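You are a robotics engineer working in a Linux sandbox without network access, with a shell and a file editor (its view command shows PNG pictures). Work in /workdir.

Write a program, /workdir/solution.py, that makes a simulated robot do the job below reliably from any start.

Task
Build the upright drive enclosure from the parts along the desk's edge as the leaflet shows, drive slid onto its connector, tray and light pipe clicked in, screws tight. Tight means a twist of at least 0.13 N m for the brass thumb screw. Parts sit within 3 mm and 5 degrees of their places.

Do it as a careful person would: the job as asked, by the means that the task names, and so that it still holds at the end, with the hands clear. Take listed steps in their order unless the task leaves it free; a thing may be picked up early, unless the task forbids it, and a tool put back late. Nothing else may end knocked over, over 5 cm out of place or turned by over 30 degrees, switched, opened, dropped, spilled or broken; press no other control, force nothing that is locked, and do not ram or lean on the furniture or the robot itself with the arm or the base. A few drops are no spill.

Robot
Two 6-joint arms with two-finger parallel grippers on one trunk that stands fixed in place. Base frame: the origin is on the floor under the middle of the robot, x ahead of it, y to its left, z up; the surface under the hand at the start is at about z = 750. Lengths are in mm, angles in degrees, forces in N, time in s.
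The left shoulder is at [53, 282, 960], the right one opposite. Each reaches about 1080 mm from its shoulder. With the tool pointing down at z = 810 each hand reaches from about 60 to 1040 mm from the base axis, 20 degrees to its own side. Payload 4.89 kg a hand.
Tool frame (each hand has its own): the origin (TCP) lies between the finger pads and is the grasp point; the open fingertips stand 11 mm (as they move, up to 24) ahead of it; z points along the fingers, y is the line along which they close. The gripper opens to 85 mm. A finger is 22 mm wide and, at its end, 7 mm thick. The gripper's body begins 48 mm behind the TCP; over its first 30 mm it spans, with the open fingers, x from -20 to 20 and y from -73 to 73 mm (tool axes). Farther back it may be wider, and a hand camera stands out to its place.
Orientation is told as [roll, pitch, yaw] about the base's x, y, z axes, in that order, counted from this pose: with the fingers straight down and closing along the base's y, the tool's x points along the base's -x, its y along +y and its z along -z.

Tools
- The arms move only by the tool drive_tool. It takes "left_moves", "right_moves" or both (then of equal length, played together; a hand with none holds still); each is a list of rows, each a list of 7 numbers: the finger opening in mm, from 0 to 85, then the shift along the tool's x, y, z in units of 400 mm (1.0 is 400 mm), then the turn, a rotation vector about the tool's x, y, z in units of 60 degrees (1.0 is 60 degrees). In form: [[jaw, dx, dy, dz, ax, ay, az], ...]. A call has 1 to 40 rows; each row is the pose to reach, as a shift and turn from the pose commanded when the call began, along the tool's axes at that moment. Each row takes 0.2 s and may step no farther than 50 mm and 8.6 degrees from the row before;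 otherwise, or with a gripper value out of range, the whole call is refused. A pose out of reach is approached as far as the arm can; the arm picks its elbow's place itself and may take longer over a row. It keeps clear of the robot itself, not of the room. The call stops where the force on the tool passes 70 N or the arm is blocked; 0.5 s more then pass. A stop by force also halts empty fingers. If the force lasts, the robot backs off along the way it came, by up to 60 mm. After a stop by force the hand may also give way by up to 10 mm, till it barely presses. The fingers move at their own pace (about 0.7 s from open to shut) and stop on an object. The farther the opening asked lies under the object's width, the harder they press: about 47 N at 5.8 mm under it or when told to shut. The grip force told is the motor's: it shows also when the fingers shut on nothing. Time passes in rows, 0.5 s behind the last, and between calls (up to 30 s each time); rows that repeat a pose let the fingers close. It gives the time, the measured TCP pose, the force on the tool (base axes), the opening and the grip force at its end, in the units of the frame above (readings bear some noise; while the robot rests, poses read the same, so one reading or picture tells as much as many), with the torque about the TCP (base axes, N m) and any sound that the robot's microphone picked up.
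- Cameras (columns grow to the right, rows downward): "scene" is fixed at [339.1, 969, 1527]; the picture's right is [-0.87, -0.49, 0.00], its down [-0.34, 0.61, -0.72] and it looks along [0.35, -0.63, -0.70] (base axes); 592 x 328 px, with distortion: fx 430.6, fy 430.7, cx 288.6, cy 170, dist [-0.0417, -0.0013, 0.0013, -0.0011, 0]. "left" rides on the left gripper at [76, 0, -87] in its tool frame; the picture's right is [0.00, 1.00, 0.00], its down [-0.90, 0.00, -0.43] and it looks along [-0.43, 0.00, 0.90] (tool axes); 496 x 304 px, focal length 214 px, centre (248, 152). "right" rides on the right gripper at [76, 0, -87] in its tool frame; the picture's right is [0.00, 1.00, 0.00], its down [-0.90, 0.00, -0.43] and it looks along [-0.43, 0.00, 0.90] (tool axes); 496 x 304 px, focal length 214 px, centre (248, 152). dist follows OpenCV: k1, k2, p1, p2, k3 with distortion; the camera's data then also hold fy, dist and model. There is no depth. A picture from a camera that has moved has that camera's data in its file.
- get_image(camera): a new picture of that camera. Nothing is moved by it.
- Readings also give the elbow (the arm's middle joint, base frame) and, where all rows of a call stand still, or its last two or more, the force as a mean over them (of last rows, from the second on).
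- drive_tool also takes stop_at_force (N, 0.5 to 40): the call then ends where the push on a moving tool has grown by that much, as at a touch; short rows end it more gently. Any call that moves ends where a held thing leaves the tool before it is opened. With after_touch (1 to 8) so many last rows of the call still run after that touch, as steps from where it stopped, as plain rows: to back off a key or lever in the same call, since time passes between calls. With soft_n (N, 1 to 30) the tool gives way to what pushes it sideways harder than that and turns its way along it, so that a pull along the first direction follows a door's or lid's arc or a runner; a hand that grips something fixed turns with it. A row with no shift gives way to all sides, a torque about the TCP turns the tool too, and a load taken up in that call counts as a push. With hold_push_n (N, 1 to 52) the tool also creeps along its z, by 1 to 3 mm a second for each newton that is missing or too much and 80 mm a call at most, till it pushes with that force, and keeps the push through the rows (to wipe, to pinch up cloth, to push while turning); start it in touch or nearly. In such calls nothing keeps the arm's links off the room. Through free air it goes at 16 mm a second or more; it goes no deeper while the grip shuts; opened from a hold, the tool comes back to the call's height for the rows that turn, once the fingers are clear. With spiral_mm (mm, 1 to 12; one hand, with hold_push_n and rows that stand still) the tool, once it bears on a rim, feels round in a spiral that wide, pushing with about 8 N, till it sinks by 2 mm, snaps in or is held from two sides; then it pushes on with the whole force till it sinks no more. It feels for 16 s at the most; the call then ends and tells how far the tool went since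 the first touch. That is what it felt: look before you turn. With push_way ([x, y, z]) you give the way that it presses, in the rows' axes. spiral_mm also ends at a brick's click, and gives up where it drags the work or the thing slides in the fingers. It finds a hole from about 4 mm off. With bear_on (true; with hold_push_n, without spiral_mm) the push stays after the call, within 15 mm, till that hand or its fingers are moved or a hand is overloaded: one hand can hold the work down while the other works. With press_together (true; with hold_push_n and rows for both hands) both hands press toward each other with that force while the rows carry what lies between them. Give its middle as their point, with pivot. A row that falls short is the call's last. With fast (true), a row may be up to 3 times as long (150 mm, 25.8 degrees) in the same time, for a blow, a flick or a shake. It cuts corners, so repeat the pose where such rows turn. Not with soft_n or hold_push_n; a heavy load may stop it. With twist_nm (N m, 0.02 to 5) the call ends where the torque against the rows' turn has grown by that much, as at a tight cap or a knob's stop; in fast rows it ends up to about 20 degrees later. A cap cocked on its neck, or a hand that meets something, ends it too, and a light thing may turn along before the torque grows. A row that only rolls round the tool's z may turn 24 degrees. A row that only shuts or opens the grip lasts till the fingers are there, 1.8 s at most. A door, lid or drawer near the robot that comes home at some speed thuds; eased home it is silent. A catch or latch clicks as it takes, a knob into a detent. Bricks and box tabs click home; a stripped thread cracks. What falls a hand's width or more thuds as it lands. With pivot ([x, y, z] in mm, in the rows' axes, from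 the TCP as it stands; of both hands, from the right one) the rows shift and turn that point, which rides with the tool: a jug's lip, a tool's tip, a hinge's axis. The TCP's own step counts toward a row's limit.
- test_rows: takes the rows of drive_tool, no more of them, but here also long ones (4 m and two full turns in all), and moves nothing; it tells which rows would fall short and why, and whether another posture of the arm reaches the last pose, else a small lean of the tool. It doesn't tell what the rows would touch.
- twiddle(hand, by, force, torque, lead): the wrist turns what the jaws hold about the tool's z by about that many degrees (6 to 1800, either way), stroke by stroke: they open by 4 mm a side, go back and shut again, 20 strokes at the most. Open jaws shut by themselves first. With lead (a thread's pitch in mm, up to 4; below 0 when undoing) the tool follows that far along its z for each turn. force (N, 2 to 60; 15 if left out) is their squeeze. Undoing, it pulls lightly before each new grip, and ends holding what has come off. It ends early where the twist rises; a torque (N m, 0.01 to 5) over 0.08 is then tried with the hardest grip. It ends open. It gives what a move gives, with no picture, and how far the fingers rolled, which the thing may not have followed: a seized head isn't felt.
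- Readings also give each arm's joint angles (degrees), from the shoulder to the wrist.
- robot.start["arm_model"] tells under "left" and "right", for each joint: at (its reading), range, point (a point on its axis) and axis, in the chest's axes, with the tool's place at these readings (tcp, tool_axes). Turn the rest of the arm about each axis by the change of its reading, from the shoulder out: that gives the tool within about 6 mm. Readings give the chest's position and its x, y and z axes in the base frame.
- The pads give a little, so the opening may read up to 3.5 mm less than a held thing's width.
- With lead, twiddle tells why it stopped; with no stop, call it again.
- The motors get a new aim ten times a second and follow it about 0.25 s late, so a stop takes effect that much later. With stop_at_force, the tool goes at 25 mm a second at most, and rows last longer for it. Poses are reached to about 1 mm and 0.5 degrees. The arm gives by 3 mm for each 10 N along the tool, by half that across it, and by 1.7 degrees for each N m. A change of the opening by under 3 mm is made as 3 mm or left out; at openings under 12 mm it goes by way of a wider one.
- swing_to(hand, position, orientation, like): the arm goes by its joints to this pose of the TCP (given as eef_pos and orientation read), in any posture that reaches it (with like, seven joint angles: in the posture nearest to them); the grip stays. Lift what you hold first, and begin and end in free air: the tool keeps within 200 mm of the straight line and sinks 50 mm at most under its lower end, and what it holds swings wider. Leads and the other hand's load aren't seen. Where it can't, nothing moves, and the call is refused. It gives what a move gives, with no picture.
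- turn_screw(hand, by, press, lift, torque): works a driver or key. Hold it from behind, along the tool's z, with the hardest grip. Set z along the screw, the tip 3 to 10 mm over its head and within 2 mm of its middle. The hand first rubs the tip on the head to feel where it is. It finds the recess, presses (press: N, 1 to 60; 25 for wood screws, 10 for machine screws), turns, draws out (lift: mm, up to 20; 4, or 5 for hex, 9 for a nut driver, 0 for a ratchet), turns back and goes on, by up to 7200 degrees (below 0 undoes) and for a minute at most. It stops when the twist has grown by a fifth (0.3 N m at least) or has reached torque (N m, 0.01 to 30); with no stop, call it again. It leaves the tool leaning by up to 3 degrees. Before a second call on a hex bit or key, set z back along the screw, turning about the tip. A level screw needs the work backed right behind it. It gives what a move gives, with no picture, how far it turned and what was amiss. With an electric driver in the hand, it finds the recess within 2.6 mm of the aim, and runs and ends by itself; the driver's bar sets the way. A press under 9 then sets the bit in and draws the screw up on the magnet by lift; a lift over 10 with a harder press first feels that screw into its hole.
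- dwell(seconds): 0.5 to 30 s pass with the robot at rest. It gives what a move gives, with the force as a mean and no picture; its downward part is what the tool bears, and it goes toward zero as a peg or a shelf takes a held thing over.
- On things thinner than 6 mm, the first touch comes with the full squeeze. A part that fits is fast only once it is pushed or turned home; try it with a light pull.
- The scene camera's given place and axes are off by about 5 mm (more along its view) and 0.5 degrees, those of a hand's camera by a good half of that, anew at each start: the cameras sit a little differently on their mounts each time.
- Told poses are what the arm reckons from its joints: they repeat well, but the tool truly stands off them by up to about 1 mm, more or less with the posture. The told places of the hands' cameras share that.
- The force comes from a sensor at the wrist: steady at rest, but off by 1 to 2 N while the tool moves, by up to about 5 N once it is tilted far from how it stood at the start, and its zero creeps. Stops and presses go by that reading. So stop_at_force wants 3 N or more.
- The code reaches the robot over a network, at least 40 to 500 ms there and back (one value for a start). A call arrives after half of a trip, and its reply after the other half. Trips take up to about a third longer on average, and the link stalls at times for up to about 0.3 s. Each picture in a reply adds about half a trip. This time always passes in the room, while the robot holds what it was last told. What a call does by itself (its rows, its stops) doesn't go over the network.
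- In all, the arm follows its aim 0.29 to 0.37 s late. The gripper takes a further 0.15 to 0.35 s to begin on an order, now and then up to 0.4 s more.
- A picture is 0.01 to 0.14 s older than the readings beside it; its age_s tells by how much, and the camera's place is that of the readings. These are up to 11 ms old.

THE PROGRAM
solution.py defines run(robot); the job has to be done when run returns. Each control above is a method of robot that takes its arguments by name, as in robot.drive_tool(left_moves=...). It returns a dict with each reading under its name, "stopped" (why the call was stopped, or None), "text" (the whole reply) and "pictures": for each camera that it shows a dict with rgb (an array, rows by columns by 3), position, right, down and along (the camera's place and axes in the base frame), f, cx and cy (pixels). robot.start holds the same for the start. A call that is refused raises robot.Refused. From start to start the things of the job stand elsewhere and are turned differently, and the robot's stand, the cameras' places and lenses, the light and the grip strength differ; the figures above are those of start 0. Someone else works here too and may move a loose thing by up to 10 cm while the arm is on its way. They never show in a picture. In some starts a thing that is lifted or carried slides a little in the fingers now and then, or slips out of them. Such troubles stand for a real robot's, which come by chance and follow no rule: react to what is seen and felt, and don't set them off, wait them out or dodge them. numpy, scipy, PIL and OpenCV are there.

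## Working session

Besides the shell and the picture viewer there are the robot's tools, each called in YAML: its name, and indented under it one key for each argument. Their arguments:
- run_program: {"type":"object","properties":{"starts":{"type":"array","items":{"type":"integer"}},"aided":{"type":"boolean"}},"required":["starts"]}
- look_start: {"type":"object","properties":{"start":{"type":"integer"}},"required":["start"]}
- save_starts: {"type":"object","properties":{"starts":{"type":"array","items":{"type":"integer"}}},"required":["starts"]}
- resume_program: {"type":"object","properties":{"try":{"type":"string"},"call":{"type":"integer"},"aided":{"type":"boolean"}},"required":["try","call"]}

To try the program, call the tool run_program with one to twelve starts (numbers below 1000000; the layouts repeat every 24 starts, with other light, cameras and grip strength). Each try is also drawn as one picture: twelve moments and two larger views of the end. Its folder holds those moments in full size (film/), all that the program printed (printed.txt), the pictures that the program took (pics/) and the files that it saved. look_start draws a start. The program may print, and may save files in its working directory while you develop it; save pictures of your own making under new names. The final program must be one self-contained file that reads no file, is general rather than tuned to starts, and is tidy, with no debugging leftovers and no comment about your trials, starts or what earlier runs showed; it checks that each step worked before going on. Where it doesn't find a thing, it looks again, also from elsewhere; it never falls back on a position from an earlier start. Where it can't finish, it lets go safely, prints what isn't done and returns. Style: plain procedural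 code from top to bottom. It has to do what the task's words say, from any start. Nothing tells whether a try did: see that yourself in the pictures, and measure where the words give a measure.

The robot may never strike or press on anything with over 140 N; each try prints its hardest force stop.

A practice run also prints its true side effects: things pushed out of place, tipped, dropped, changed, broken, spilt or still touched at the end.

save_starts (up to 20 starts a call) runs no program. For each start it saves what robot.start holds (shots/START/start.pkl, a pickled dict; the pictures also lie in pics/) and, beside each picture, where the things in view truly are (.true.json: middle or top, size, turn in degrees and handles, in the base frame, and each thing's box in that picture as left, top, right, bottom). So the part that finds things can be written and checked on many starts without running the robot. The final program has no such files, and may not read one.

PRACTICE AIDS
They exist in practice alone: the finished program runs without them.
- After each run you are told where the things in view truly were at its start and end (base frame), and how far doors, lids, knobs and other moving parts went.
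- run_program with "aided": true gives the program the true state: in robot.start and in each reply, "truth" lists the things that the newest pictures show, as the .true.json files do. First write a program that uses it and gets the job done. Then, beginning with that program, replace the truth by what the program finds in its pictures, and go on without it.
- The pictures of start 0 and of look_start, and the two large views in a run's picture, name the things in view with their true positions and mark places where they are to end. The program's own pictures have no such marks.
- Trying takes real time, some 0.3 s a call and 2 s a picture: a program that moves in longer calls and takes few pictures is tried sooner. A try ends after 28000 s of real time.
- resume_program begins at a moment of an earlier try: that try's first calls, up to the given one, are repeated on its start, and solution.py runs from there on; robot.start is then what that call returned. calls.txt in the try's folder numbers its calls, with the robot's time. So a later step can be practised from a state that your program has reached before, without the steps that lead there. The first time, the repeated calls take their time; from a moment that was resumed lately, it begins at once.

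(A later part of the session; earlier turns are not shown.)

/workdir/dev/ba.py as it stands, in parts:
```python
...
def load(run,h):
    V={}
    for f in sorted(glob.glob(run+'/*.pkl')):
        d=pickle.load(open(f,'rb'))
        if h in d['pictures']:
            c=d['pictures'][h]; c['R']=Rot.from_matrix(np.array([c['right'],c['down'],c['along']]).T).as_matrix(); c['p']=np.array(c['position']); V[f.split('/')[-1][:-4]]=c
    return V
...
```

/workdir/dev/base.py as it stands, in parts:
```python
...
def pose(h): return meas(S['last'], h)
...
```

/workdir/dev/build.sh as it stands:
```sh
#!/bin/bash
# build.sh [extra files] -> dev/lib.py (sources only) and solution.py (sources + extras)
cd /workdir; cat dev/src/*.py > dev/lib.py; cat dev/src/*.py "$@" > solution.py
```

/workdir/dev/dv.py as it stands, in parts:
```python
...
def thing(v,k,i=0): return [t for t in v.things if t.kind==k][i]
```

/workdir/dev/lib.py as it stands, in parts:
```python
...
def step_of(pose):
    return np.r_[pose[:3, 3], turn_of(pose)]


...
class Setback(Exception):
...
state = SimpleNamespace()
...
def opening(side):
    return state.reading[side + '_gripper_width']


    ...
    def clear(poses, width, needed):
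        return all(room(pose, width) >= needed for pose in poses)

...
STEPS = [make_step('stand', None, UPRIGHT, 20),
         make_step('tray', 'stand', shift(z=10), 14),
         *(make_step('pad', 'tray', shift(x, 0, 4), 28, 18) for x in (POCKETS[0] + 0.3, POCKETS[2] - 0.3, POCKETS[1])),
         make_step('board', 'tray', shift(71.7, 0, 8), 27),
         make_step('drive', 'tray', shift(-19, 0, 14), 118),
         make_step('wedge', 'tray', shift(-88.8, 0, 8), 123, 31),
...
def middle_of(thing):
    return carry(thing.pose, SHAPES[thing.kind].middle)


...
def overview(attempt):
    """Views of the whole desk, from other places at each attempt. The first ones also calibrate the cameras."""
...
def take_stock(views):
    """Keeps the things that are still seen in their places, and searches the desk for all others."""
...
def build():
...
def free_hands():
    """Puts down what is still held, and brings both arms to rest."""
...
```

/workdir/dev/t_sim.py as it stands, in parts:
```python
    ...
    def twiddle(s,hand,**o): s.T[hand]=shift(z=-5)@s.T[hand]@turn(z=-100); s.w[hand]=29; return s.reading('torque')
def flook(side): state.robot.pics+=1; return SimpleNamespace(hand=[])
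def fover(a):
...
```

```bash
cd /workdir && sed -i 's/^def flook(side): /def flook(side): state.lens=dict(f=214,centre=np.array([247.5,151.5])); /' dev/t_sim.py && cat > dev/trace.py <<'EOF'


# ---- dev harness
import pickle, os, sys, glob, time, traceback, builtins
np.set_printoptions(precision=1, suppress=True, linewidth=200); cv2.setNumThreads(1)
LOG = open('log.txt', 'w')
def log(*a): builtins.print(state.robot.n, *a, file=LOG, flush=True)
def print(*a):
    where = '<'.join(f.name for f in traceback.extract_tb(sys.exc_info()[2])[::-1] if f.name not in ('w', 'run', 'build', '_advance')) if sys.exc_info()[2] else ''
    builtins.print(state.robot.n, *a, where); log('!!', *a, where)
def ps(P): return '(%.1f %.1f %.1f yaw %.1f up %s)' % (*P[:3, 3], np.degrees(np.arctan2(P[1, 0], P[0, 0])), np.degrees(np.arcsin(P[2, :2].clip(-1, 1))))
TN = {'stand': 'enclosure stand', 'tray': 'upright tray', 'pad': 'damper pad', 'board': 'bridge board', 'drive': 'archive drive', 'wedge': 'locking wedge', 'rail': 'drive rail', 'sleeve': 'upright sleeve', 'screw': 'brass thumb screw', 'pipe': 'light pipe'}
def tru(thing):
    T = [t for t in state.robot.truth or [] if t['name'] == TN.get(thing.kind) and 'size' in t]
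    if not T: return ''
    t = min(T, key=lambda t: norm(t['centre'] - middle_of(thing))); return 'TRUE %s yaw %s tilt %s z %s mid %s' % (t['centre'], t['yaw'], t['tilt'], t['foot_top_z'], middle_of(thing))
class Spy:
    def __init__(s, robot, n=0): s.r = robot; s.n = n; s.start = robot.start; s.Refused = robot.Refused; s.truth = None
    def __getattr__(s, k):
        def f(**kw):
            r = getattr(s.r, k)(**kw); s.n += 1; s.t = r.get('t', 0)
            if k == 'get_image': s.truth = r.get('truth'); return r
            h = kw.get('hand') or ('left' if 'left_moves' in kw else 'right')
            chain = [f.name for f in traceback.extract_stack()[-8:-1] if f.name not in ('w', 'drive', 'move', 'advance', 'build', 'run', '<module>')][-3:]
            extra = [l.split(';')[0].replace('the force on the tool changed by as much as was asked', 'force') for l in r['text'].split('\n') if not l.startswith(('left_', 'right_', 'chest', 't:')) and 'joints allow' not in l]
            log('  .', '>'.join(chain), h[0], len(kw.get(h + '_moves', [])), *(f'{a[:4]}={b}' for a, b in kw.items() if a in ('hold_push_n', 'spiral_mm')), r[h + '_eef_pos'], r[h + '_orientation'], 'F', r[h + '_force'], 'w', r[h + '_gripper_width'], *extra)
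            return r
        return f
def wrap(name, after):
    f = globals()[name]
    def w(*a, **k):
        before = a[0].pose if a and hasattr(a[0], 'pose') else None
        r = f(*a, **k); after(r, before, *a); return r
    globals()[name] = w
def _saved(v, _, side):
    v.name = f'{state.robot.n:04d}'
    pickle.dump(dict({k: x for k, x in vars(v).items() if k != 'hand'}, w=opening(side), side=side, truth=state.robot.truth, things=[dict(vars(t), step=bool(t.step)) for t in state.things]), open(f'v{v.name}.pkl', 'wb'))
wrap('look', _saved)
FITS = []
def _fit(r, _, bodies, views, frame, *a): FITS.append('%s %.2f' % (step_of(inv(frame) @ r[0] @ frame), r[1]))
wrap('fit', _fit)
_track = track
def track(thing, views):
    FITS.clear(); b = thing.pose
    try: _track(thing, views)
    finally: log(' track', thing.kind, FITS[0], 'others', *[f[-4:] for f in FITS[1:]], 'moved', step_of(inv(b) @ thing.pose), ps(thing.pose), tru(thing))
wrap('confirm', lambda r, b, t, *a: log(' confirm', t.kind, r, *FITS[-2:]))
wrap('look_past', lambda r, b, t: log(' inhand', t.kind, *FITS[-2:], 'APPLIED' * (b is not t.pose), tru(t)))
wrap('misfit', lambda r, b, side, t, step: log(' misfit', t.kind, r, FITS[-1][-4:], tru(t)))
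wrap('next_move', lambda r, b, step: log('MOVE', step.kind, ':', r[0].kind, ps(r[0].pose), r[1].side, 'z', r[1].pose[:3, 2], 'at', r[1].pose[:3, 3], '' if r[1].spot is None else '-> ' + ps(r[1].spot)))
wrap('choose_site', lambda r, b: log('SITE', ps(state.site)))
wrap('take_stock', lambda r, b, v: log('STOCK', state.front, *(f'{t.kind} {t.pose[:3, 3].round()}' for t in state.things if not t.step)))
_advance = advance
def advance(step):
    if step.kind == STOP_AT: raise SystemExit
    d = {k: v for k, v in vars(state).items() if k not in ('robot', 'things')}
    d['things'] = [dict(vars(t), step=t.step and [s is t.step for s in STEPS].index(True)) for t in state.things]; d['n'] = state.robot.n
    pickle.dump(d, open(f'mark_{state.robot.n}_{state.robot.t:.1f}.pkl', 'wb')); _advance(step)
_run = run
STOP_AT = os.path.exists('/workdir/dev/stop') and open('/workdir/dev/stop').read().strip()
def run(robot):
    t0 = time.process_time()
    try:
        if robot.start['t'] < 1: _run(Spy(robot))
        else:
            name, n = open('/workdir/dev/resume').read().split()
            d = pickle.load(open(glob.glob(f'/workdir/runs/{name}/mark_{n}_*.pkl')[0], 'rb')); vars(state).update(d); state.robot = Spy(robot, d['n']); state.robot.t = robot.start['t']
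            state.things = [SimpleNamespace(**dict(t, step=None if t['step'] is None else STEPS[t['step']])) for t in d['things']]
            for attempt in range(3):
                try:
                    if attempt: free_hands(); take_stock(overview(attempt))
                    build(); free_hands(); print('built'); break
                except (Setback, robot.Refused) as trouble: print(f'Setback: {trouble}.')
    except SystemExit: pass
    log('END cpu', round(time.process_time() - t0))
EOF
(timeout 570 dev/py dev/t_sim.py 5 6 8 9 10 11 12 13 0 > /tmp/pa.txt 2>&1 &  timeout 570 dev/py dev/t_sim.py 14 15 16 17 20 21 22 23 4 2 > /tmp/pb.txt 2>&1; wait); cat /tmp/pa.txt /tmp/pb.txt | grep -v "is built" | cut -c1-200 | head -70
```

```text
5 calls 323 rows 4641 pics 130 39s
6 calls 422 rows 6506 pics 146 42s
8 calls 315 rows 4913 pics 122 30s
9 calls 339 rows 4978 pics 130 39s
10 calls 375 rows 5476 pics 138 49s
11 calls 342 rows 5191 pics 130 41s
12 calls 389 rows 5658 pics 142 56s
13 calls 332 rows 4705 pics 130 48s
0 calls 361 rows 5337 pics 138 48s
14 calls 339 rows 4794 pics 134 42s
15 calls 332 rows 5011 pics 130 39s
16 calls 416 rows 6184 pics 146 48s
17 calls 309 rows 4667 pics 126 34s
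20 calls 341 rows 5292 pics 126 38s
21 calls 322 rows 4658 pics 130 33s
22 calls 320 rows 4940 pics 126 38s
   Setback: the right arm has no free way.
  File "", line 1419, in advance
    fit_in(thing, step, inv(seat_of(step)) @ shift(z=-step.drop) @ hold.at @ inv(hold.pose), views)
    ~~~~~~^^^^^^^^^^^^^^^^^^^^^^^^^^^^^^^^^^^^^^^^^^^^^^^^^^^^^^^^^^^^^^^^^^^^^^^^^^^^^^^^^^^^^^^^^
  File "", line 1365, in fit_in
    travel(side, over(step.entry + 6, -5 * (kind == 'board')) @ inv(thing.in_hand))
    ~~~~~~^^^^^^^^^^^^^^^^^^^^^^^^^^^^^^^^^^^^^^^^^^^^^^^^^^^^^^^^^^^^^^^^^^^^^^^^^
  File "", line 725, in travel
    raise Setback(f'the {side} arm has no free way')

23 calls 146 rows 2301 pics 62 25s
4 calls 324 rows 4879 pics 126 51s
2 calls 339 rows 5010 pics 134 47s
```

```bash
cd /workdir && wc -l dev/src/*.py dev/*.py
```

```text
   139 dev/src/10_geometry.py
    69 dev/src/20_models.py
   123 dev/src/30_fit.py
    44 dev/src/35_calibrate.py
   134 dev/src/40_find.py
   236 dev/src/50_arm.py
   305 dev/src/60_plan.py
   122 dev/src/70_look.py
   313 dev/src/80_hands.py
    40 dev/ba.py
    41 dev/base.py
    16 dev/dim_tray.py
    50 dev/dims.py
    88 dev/dv.py
    17 dev/fit_truth.py
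    69 dev/kin0.py
    23 dev/lay.py
  1485 dev/lib.py
    24 dev/ortho.py
    33 dev/plan_view.py
    28 dev/sr.py
     7 dev/sub.py
    12 dev/t1.py
    40 dev/t2.py
    30 dev/t3.py
    10 dev/t4.py
    10 dev/t5.py
    11 dev/t_cand.py
    19 dev/t_find.py
    36 dev/t_plan.py
    49 dev/t_sim.py
    75 dev/trace.py
    10 dev/truth.py
    13 dev/x1.py
    13 dev/x10.py
    14 dev/x11.py
    18 dev/x2.py
    16 dev/x3.py
    18 dev/x4.py
    18 dev/x5.py
    19 dev/x6.py
    10 dev/x7.py
     7 dev/x8.py
    20 dev/x9.py
    15 dev/x9b.py
    72 dev/x_base.py
  3961 total
```

```bash
cd /workdir && cat dev/src/10_geometry.py dev/src/20_models.py dev/src/50_arm.py
```

```text
"""Builds the upright drive enclosure with two arms, guided by the hand cameras.

Lengths are in mm, angles in degrees and forces in N. A pose is a 4 x 4 matrix,
a shape is a union of convex solids, and a body is a pair of shape and pose.
"""
import functools
import itertools
from types import SimpleNamespace

import cv2
import numpy as np
from numpy.linalg import inv, norm
from scipy.optimize import least_squares
from scipy.spatial import ConvexHull, cKDTree
from scipy.spatial.transform import Rotation


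# ---------------------------------------------------------------- geometry

def shift(x=0, y=0, z=0):
    pose = np.eye(4)
    pose[:3, 3] = x, y, z
    return pose


def turn(x=0, y=0, z=0):
    """The pose that turns by this rotation vector."""
    pose = np.eye(4)
    pose[:3, :3] = cv2.Rodrigues(np.radians([x, y, z], dtype=float))[0]
    return pose


def turn_of(pose):
    return Rotation.from_matrix(pose[:3, :3]).as_rotvec(degrees=True)


def nudge(step):
    """The pose made of a shift and a rotation vector, given as six numbers."""
    return shift(*step[:3]) @ turn(*step[3:])


def step_of(pose):
    return np.r_[pose[:3, 3], turn_of(pose)]


def carry(pose, points):
    return points @ pose[:3, :3].T + pose[:3, 3]


def unit(vectors):
    return vectors / (norm(vectors, axis=-1, keepdims=True) + 1e-9)


def box(xs, ys, zs):
    """The corners of a box; a single number stands for a width about zero."""
    spans = [span if np.ndim(span) else (-span / 2, span / 2) for span in (xs, ys, zs)]
    return np.array(list(itertools.product(*spans)), float)


def ring(diameter, z, x=0, y=0, sides=16):
    angles = np.arange(sides) * 2 * np.pi / sides
    return np.c_[x + diameter / 2 * np.cos(angles), y + diameter / 2 * np.sin(angles), np.full(sides, z)]


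def rod(diameter, zs, x=0, y=0, sides=16):
    return np.vstack([ring(diameter, z, x, y, sides) for z in zs])


def both_sides(*solids):
    return [corners * (1, side, 1) for corners in solids for side in (1, -1)]


def make_shape(*solids, marks=(), spacing=2.5, colour=(185, 185, 185)):
    """The faces of convex solids, and points along their edges and along loops drawn on them."""
    planes, edges = [], []
    for corners in solids:
        hull = ConvexHull(corners)
        planes.append(np.unique(hull.equations.round(5) + 0.0, axis=0))
        for face, corner in np.ndindex(hull.neighbors.shape):
            other = hull.neighbors[face, corner]
            normals = hull.equations[[face, other], :3]
            if face < other and normals[0] @ normals[1] < 0.999:
                edges.append([*corners[np.delete(hull.simplices[face], corner)], *normals])
    for loop in marks:
        normal = unit(np.cross(loop[1] - loop[0], loop[2] - loop[1]))
        edges += [[a, b, normal, normal] for a, b in zip(loop, np.roll(loop, -1, axis=0))]
    edges = np.array(edges)
    counts = np.ceil(norm(edges[:, 1] - edges[:, 0], axis=1) / spacing).astype(int)
    share = np.concatenate([(np.arange(count) + 0.5) / count for count in counts])[:, None]
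    start, end, first, second = np.repeat(edges, counts, axis=0).transpose(1, 0, 2)
    corners = np.vstack(solids)
    middle = (corners.min(axis=0) + corners.max(axis=0)) / 2
    shape = SimpleNamespace(solids=solids, corners=corners, middle=middle, planes=np.vstack(planes),
                            radius=norm(corners - middle, axis=1).max(), colour=np.float32(colour),
                            firsts=np.cumsum([0] + [len(faces) for faces in planes[:-1]]))
    points = start + share * (end - start)
    bend = (first * second).sum(axis=1)
    across, left, right = (distance(shape, points + 0.1 * way) > 0
                           for way in (first + second, first - second, second - first))
    real = across & ((bend > 0.999) | (left & right))
    shape.points, shape.along = points[real], unit(end - start)[real]
    shape.normals = np.stack([first, second])[:, real]
    shape.rounded = ((bend > 0.85) & (bend < 0.999))[real]
    return shape


def distance(shape, points):
    """How far points, in the shape's own frame, lie outside it at least."""
    heights = shape.planes[:, :3] @ points.T + shape.planes[:, 3:]
    return np.maximum.reduceat(heights, shape.firsts).min(axis=0)


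def gap(bodies, others, enough=12):
    """The least distance between two groups of bodies, told up to `enough`."""
    least = enough
    for one, other in itertools.product(bodies, others):
        (a, a_pose), (b, b_pose) = one, other
        if norm(carry(a_pose, a.middle) - carry(b_pose, b.middle)) > a.radius + b.radius + least:
            continue
        for (a, a_pose), (b, b_pose) in (one, other), (other, one):
            points = carry(inv(b_pose) @ a_pose, a.points)
            near = (abs(points - b.middle) < b.corners.max(axis=0) - b.middle + enough).all(axis=1)
            if near.any():
                least = min(least, distance(b, points[near]).min())
    return least


def screened(body, eye, points, margin):
    """Which points the body, grown by the margin, hides from the eye."""
    shape, pose = body
    planes = shape.planes @ inv(pose)
    near = (planes[:, :3] @ eye + planes[:, 3] - margin)[:, None]
    far = planes[:, :3] @ points.T + planes[:, 3:] - margin
    crossing = near / (near - far + 1e-9)
    enter = np.where(near > 0, np.where(far > 0, 2, crossing), 0)
    leave = np.where((near <= 0) & (far > 0), crossing, 1)
    return (np.maximum.reduceat(enter, shape.firsts) < np.minimum.reduceat(leave, shape.firsts)).any(axis=0)


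# ---------------------------------------------------------------- the parts

# Each part's frame is parallel to the tray's once it is fitted: x toward the thick post, z up.
DESK = 750
PEGS, POCKETS, SCREW_HOLES, PIPE_HOLE = (-36, 15), (-62, -10, 40), (-104, 104), 68
ARROWS = {'stand': np.array([(59, -36.5, 10), (69.5, -32, 10), (59, -27.5, 10)]),
          'sleeve': np.array([(28, -7.5, 120), (47, 0, 120), (28, 7.5, 120)])}
SHAPES = {
    'stand': make_shape(box(148.6, 82.6, (0, 9.5)), *(np.vstack([rod(9, (9.5, 14.5), x), ring(6, 17, x)]) for x in PEGS),
                        marks=[ARROWS['stand']]),
    'tray': make_shape(
        box(226, 41, (0, 7.5)), box((-113, -95), 34.4, (7.5, 112.5)), box((79, 113), 34.4, (7.5, 112.5)),
        box((-113, -95), 32.6, (112.5, 126)), box((79, 113), 32.6, (112.5, 126)),
        *both_sides(np.vstack([box((-95, 64), (13.8, 17.2), (7.5, 24.5)), box((-95, 64), (16.9, 17.2), (7.5, 26.7))]),
                    box((64, 79), (15.6, 17.2), (7.5, 28))),
        marks=[*(ring(5, 126, x) for x in SCREW_HOLES), *(ring(9.7, 7.5, x) for x in PEGS),
               *(box(25.3, 25.3, (7.5, 7.5))[[0, 4, 6, 2]] + (x, 0, 0) for x in POCKETS)]),
    'pad': make_shape(box(24, 24, (0, 10)), spacing=1.5, colour=(95, 170, 220)),
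    'board': make_shape(box(13, 30, (0, 96)), box((-14, -6.5), (7.2, 11.1), (16, 58.5)), colour=(110, 180, 135)),
    'drive': make_shape(np.vstack([box((-70.7, 73.5), (-10.4, 12.9), (0, 101.6)), box(147, (-10.4, 12.9), (5, 96.6))]),
                        box(138, (-13, -10.4), (4, 97.6)), marks=[ring(3.1, 101.6, x, 6.6) for x in (-56.5, 3.5, 45)]),
    'wedge': make_shape(box(10.9, 24, (0, 104)), colour=(240, 190, 130)),
    'rail': make_shape(box(124, 12, (0, 10)), rod(3, (-4, 0), -50.8), rod(3, (-4, 0), 50.8), colour=(236, 212, 90)),
    'sleeve': make_shape(box(226, 40.5, (118, 120)), *both_sides(box(226, (18.2, 20.25), (0, 118))),
                         marks=[ARROWS['sleeve'], ring(6.3, 120, PIPE_HOLE), *(ring(5.7, 120, x) for x in SCREW_HOLES)]),
    'screw': make_shape(np.vstack([ring(18.3, 12, sides=24), ring(19.5, 0, sides=24)]), rod(4.5, (-11, 0)),
                        spacing=1.5, colour=(205, 175, 65)),
    'pipe': make_shape(np.vstack([rod(13, (0, 9.2)), ring(9.5, 11)]), np.vstack([rod(6, (-12.6, 0)), ring(3.8, -15)]),
                       spacing=1.2),
    'rail holder': make_shape(box(140, 24, (0, 10))),
    'parts holder': make_shape(box(220, 50, (0, 20))),
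    'drive holder': make_shape(*both_sides(box(164, (15, 30), (0, 22))), box((-82, -75), 30, (0, 22)),
                               box((75, 82), 30, (0, 22))),
    'leaflet': make_shape(np.vstack([box(420, 193, (0, 3)), box(420, (57, 57), (265, 265))]), spacing=6),
}


# ---------------------------------------------------------------- the robot's shape

SIDES = {'left': 1, 'right': -1}
DOWN = turn(y=180)
CAMERA = shift(76, 0, -87) @ turn(y=-25.5) @ turn(z=90)
PALM = make_shape(rod(79, (-142, -78), sides=12), rod(92, (-200, -142), sides=8),
                  carry(CAMERA, box(46, 46, (-30, 2))),
                  box((30, 95), 40, (-150, -105)), spacing=8)
WRIST = make_shape(rod(116, (-60, 62), sides=8), spacing=12)
FOREARM = make_shape(rod(116, (-55, 447), sides=8), spacing=20)


def fingertip(opening):
    """How far the fingertips stand ahead of the TCP."""
    return np.sqrt(57.5 ** 2 - (opening / 2 - 5.6) ** 2) - 33


@functools.lru_cache(maxsize=None)
def fingers(opening):
    y, z = opening / 2, fingertip(opening)
    back = [(y + 8, z - 6), (y + 13, z - 17), (y + 15, z - 38), (y + 8, z - 38)]
    links = [(y + 1, z - 38), (y + 15, z - 38), (y + 31, z - 47), (63 + y / 7, -64 - y / 2), (63, -92), (5, -80)]
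    return make_shape(*both_sides(box(22, (y, y + 8), (z - 38, z)),
                                  np.array([(x, *corner) for x in (-8, 8) for corner in back]),
                                  np.array([(x, *corner) for x in (-20, 20) for corner in links])),
                      box(64, 62, (-90, -71)), spacing=4)


def hand_bodies(tool, opening):
    return [(fingers(round(opening)), tool), (PALM, tool)]


# ---------------------------------------------------------------- what is known, and moving the arms

class Setback(Exception):
    """A step did not go as planned."""


state = SimpleNamespace()
SHOULDER = np.array([60, 420, 960])
JOINT_RANGES = np.array([(-165, 165), (-90, 108), (10, 160), (-60, 268), (20, 160), (-171, 171)])


def tool(side):
    roll, pitch, yaw = state.reading[side + '_orientation']
    return shift(*state.reading[side + '_eef_pos']) @ turn(z=yaw) @ turn(y=pitch) @ turn(x=roll) @ DOWN


def opening(side):
    return state.reading[side + '_gripper_width']


def force(side):
    return np.array(state.reading[side + '_force'])


def other(side):
    return 'right' if side == 'left' else 'left'


def held(side):
    return next((thing for thing in state.things if thing.hand == side), None)


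def body(thing):
    return SHAPES[thing.kind], thing.pose


def note(reading):
    """Takes in a reply of the robot; held things have moved with their hands."""
    state.reading = reading
    state.clicked |= any(sound in reading['text'].partition('heard')[2] for sound in ('snap', 'click'))
    for thing in state.things:
        if thing.hand:
            thing.pose = tool(thing.hand) @ thing.in_hand
    return reading


def mirrored(side, pose):
    mirror = np.diag([1, SIDES[side], 1, 1])
    return mirror @ pose @ mirror


def links(side, angles):
    """Poses of the forearm, the two wrist housings and the tool."""
    forearm = shift(*SHOULDER) @ turn(z=-angles[0]) @ turn(y=angles[1]) @ shift(z=425) @ turn(y=angles[2])
    inner = forearm @ shift(y=-134, z=392) @ turn(y=-angles[3])
    outer = inner @ shift(100) @ turn(x=angles[4] - 90)
    hand = outer @ turn(z=angles[5]) @ DOWN @ shift(z=242)
    return [mirrored(side, pose) for pose in (forearm, inner @ turn(y=90), outer, hand)]


def leeway(angles):
    return np.minimum(angles - JOINT_RANGES[:, 0], JOINT_RANGES[:, 1] - angles)


def joints(side, pose, spare=0):
    """The joint angles that put the tool at the pose, or None where a joint has less than that to spare."""
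    pose = mirrored(side, pose)
    x, y, z = pose[:3, 3] - 242 * pose[:3, 2] - SHOULDER
    out = np.sqrt(max(0, x * x + y * y - 134 ** 2))
    pan = np.arctan2(-134, out) - np.arctan2(y, x)
    axes = turn(z=np.degrees(pan)) @ pose @ DOWN
    pitch, roll, spin = np.arctan2(axes[0, 2], axes[2, 2]), np.arccos(axes[1, 2].clip(-1, 1)), np.arctan2(*axes[1, :2])
    out, z = out - 100 * np.cos(pitch), z + 100 * np.sin(pitch)
    elbow = np.arccos(np.clip((out * out + z * z - 425 ** 2 - 392 ** 2) / (2 * 425 * 392), -1, 1))
    lift = np.arctan2(out, z) - np.arctan2(392 * np.sin(elbow), 425 + 392 * np.cos(elbow))
    angles = np.degrees([pan, lift, elbow, lift + elbow - pitch, roll, spin])
    return angles if leeway(angles).min() > spare else None


def arm_bodies(side, pose, width):
    return [*hand_bodies(pose, width), *zip((FOREARM, WRIST, WRIST), links(side, joints(side, pose, -np.inf)))]


def lowest(bodies):
    return min(carry(pose, shape.corners)[:, 2].min() for shape, pose in bodies)


def on_desk(*but):
    """The bodies of all things that no hand holds, but for the given ones."""
    return [body(thing) for thing in state.things if not thing.hand and not any(thing is each for each in but)]


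def arm_gap(side, pose, width, obstacles):
    """The room that the arm has at the pose. All but the fingers stay above the height of desk clutter."""
    jaws, *rest = arm_bodies(side, pose, width)
    room = min(lowest(rest) - DESK - 25, 12 * (lowest([jaws]) - DESK + 1.5))
    return room if room < 0 else min(room, gap([jaws], obstacles), gap(rest, obstacles, 15) - 3)


def drive(side, poses, **options):
    """Moves the tool through the poses. Gives the reason if it was stopped."""
    for first in range(0, len(poses), 40):
        origin = inv(tool(side))
        rows = [[float(state.jaws[side]), *(step_of(origin @ pose) / np.repeat((400, 60), 3)).tolist()]
                for pose in poses[first:first + 40]]
        if note(state.robot.drive_tool(**{side + '_moves': rows}, **options))['stopped']:
            break
    return state.reading['stopped']


def straight(start, goal, stride):
    step = step_of(inv(start) @ goal)
    count = int(max(norm(step[:3]) / stride, norm(step[3:]) / 7)) + 1
    return [start @ nudge(step * (row + 1) / count) for row in range(count)]


def move(side, goal, stride=10, **options):
    if joints(side, goal) is None:
        raise Setback(f'the {side} arm is at the end of its reach')
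    return drive(side, straight(tool(side), goal, stride), **options)


def feel(side, goal, stride=2.5):
    """Moves slowly toward the goal. Tells whether something was touched on the way."""
    return move(side, goal, stride, stop_at_force=6)


def press(side, push, way=(0, 0, -1), poses=None, **options):
    way = tool(side)[:3, :3].T @ way
    drive(side, poses or [tool(side)] * 8, hold_push_n=push, push_way=way.tolist(), **options)


def set_jaws(side, width):
    state.jaws[side] = width
    drive(side, [tool(side)] * 4)


def settle(side, goal, point, finest):
    """Brings a point that rides with the tool, told as it lies at the goal, as near to its place as the arm can."""
    for tolerance in finest + np.array([0, 0, 0, 0.05, 0.05, 0.1, 0.15, 0.25, 0.4]):
        error = point - carry(tool(side) @ inv(goal), point)
        if norm(turn_of(inv(tool(side)) @ goal)) > 1.5 * tolerance:
            move(side, goal, 5)
        elif norm(error * (1, 1, 0.4)) > tolerance:
            move(side, shift(*error) @ tool(side), 5)


def toward_shoulder(side, point):
    return unit((SHOULDER * (1, SIDES[side], 1) - point) * (1, 1, 0))


def raised(side, pose, height):
    """Poses from this one up to the height, drawn toward the shoulder as far as the reach demands."""
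    poses = [pose]
    for z in np.linspace(pose[2, 3], height, max(1, int(np.ceil((height - pose[2, 3]) / 25)) + 1))[1:]:
        pulled = (shift(*pull * toward_shoulder(side, pose[:3, 3])) @ shift(z=z - poses[-1][2, 3]) @ poses[-1]
                  for pull in range(0, 36, 5))
        poses += itertools.islice((pose for pose in pulled if joints(side, pose) is not None), 1)
        if poses[-1][2, 3] < z - 1:
            break
    return poses


def swing(side, start, goal):
    """Poses along which the joints turn evenly."""
    first, last = joints(side, start, -np.inf), joints(side, goal)
    count = int(norm((last - first) / (2, 2, 3.5, 5, 6, 6.5)) + 1)
    share = np.linspace(0, 1, count + 2)[1:-1]
    poses = [start, *(links(side, first + (last - first) * part)[-1] for part in share), goal]
    return [pose for a, b in zip(poses, poses[1:]) for pose in straight(a, b, 40)]


def rest_pose(side):
    return shift(450, 470 * SIDES[side], 1080) @ DOWN


def route(side, goal, obstacles):
    """A way to the goal on which the arm and its load touch nothing, or None. Long ways lead high above the parts."""
    start, load = tool(side), held(side)

    def cargo(pose):
        return [(SHAPES[load.kind], pose @ load.in_hand)] if load else []

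    def room(pose, width):
        return min(arm_gap(side, pose, width, obstacles), gap(cargo(pose), obstacles))

    def above(pose, level):
        return pose[2, 3] + DESK + level - lowest(cargo(pose) + hand_bodies(pose, 0))

    def clear(poses, width, needed):
        return all(room(pose, width) >= needed for pose in poses)

    before, after = opening(side), opening(side) if load else state.jaws[side]
    leaving, arriving = min(8, room(start, before) - 1), min(8, room(goal, after) - 1)
    levels = (170, 230, 290, 140, 90, 40) if norm((goal - start)[:2, 3]) > 130 else (40, 90, 140, 170, 230, 290)
    for needed, level in itertools.product((11, 5, min(leaving, arriving)), levels):
        up, down = raised(side, start, above(start, level)), raised(side, goal, above(goal, level))
        across = swing(side, up[-1], down[-1])
        if (all(above(pose, 20) < pose[2, 3] for pose in across) and clear(across, max(before, after), needed)
                and clear(up, before, leaving) and clear(down, after, arriving)):
            return up, across + down[::-1]
    return None


def travel(side, goal, width=None):
    """Goes to the goal through free air and sets the jaws on the way. The other arm rests unless it holds something."""
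    idle = other(side)
    if not held(idle) and not np.allclose(goal, rest_pose(side)):
        rest(idle)
    before, after = state.jaws[side], state.jaws[side] if width is None else width
    state.jaws[side] = after
    obstacles = on_desk() + arm_bodies(idle, tool(idle), opening(idle))
    legs = joints(side, goal) is not None and route(side, goal, obstacles)
    state.jaws[side] = before
    if not legs:
        raise Setback(f'the {side} arm has no free way')
    for state.jaws[side], poses in zip((before, after), legs) if after > before else [(after, sum(legs, []))]:
        if drive(side, poses):
            raise Setback(f'the {side} arm was stopped on its way')


def rest(side):
    if norm((tool(side) - rest_pose(side))[:3, 3]) > 10:
        travel(side, rest_pose(side))


def look(side):
    """Takes a picture with the hand's camera."""
    picture = state.robot.get_image(camera=side)['pictures'][side]
    hand = tool(side)
    axes = Rotation.from_matrix(np.array([picture[axis] for axis in ('right', 'down', 'along')]).T)
    hand[:3, :3] = axes.as_matrix() @ CAMERA[:3, :3].T
    state.lens = {'f': picture['f'], 'centre': np.array([picture['cx'], picture['cy']]) - 0.5}
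    return make_view(np.asarray(picture['rgb'], np.uint8), hand, state.mounts[side], opening(side), **state.lens)
```

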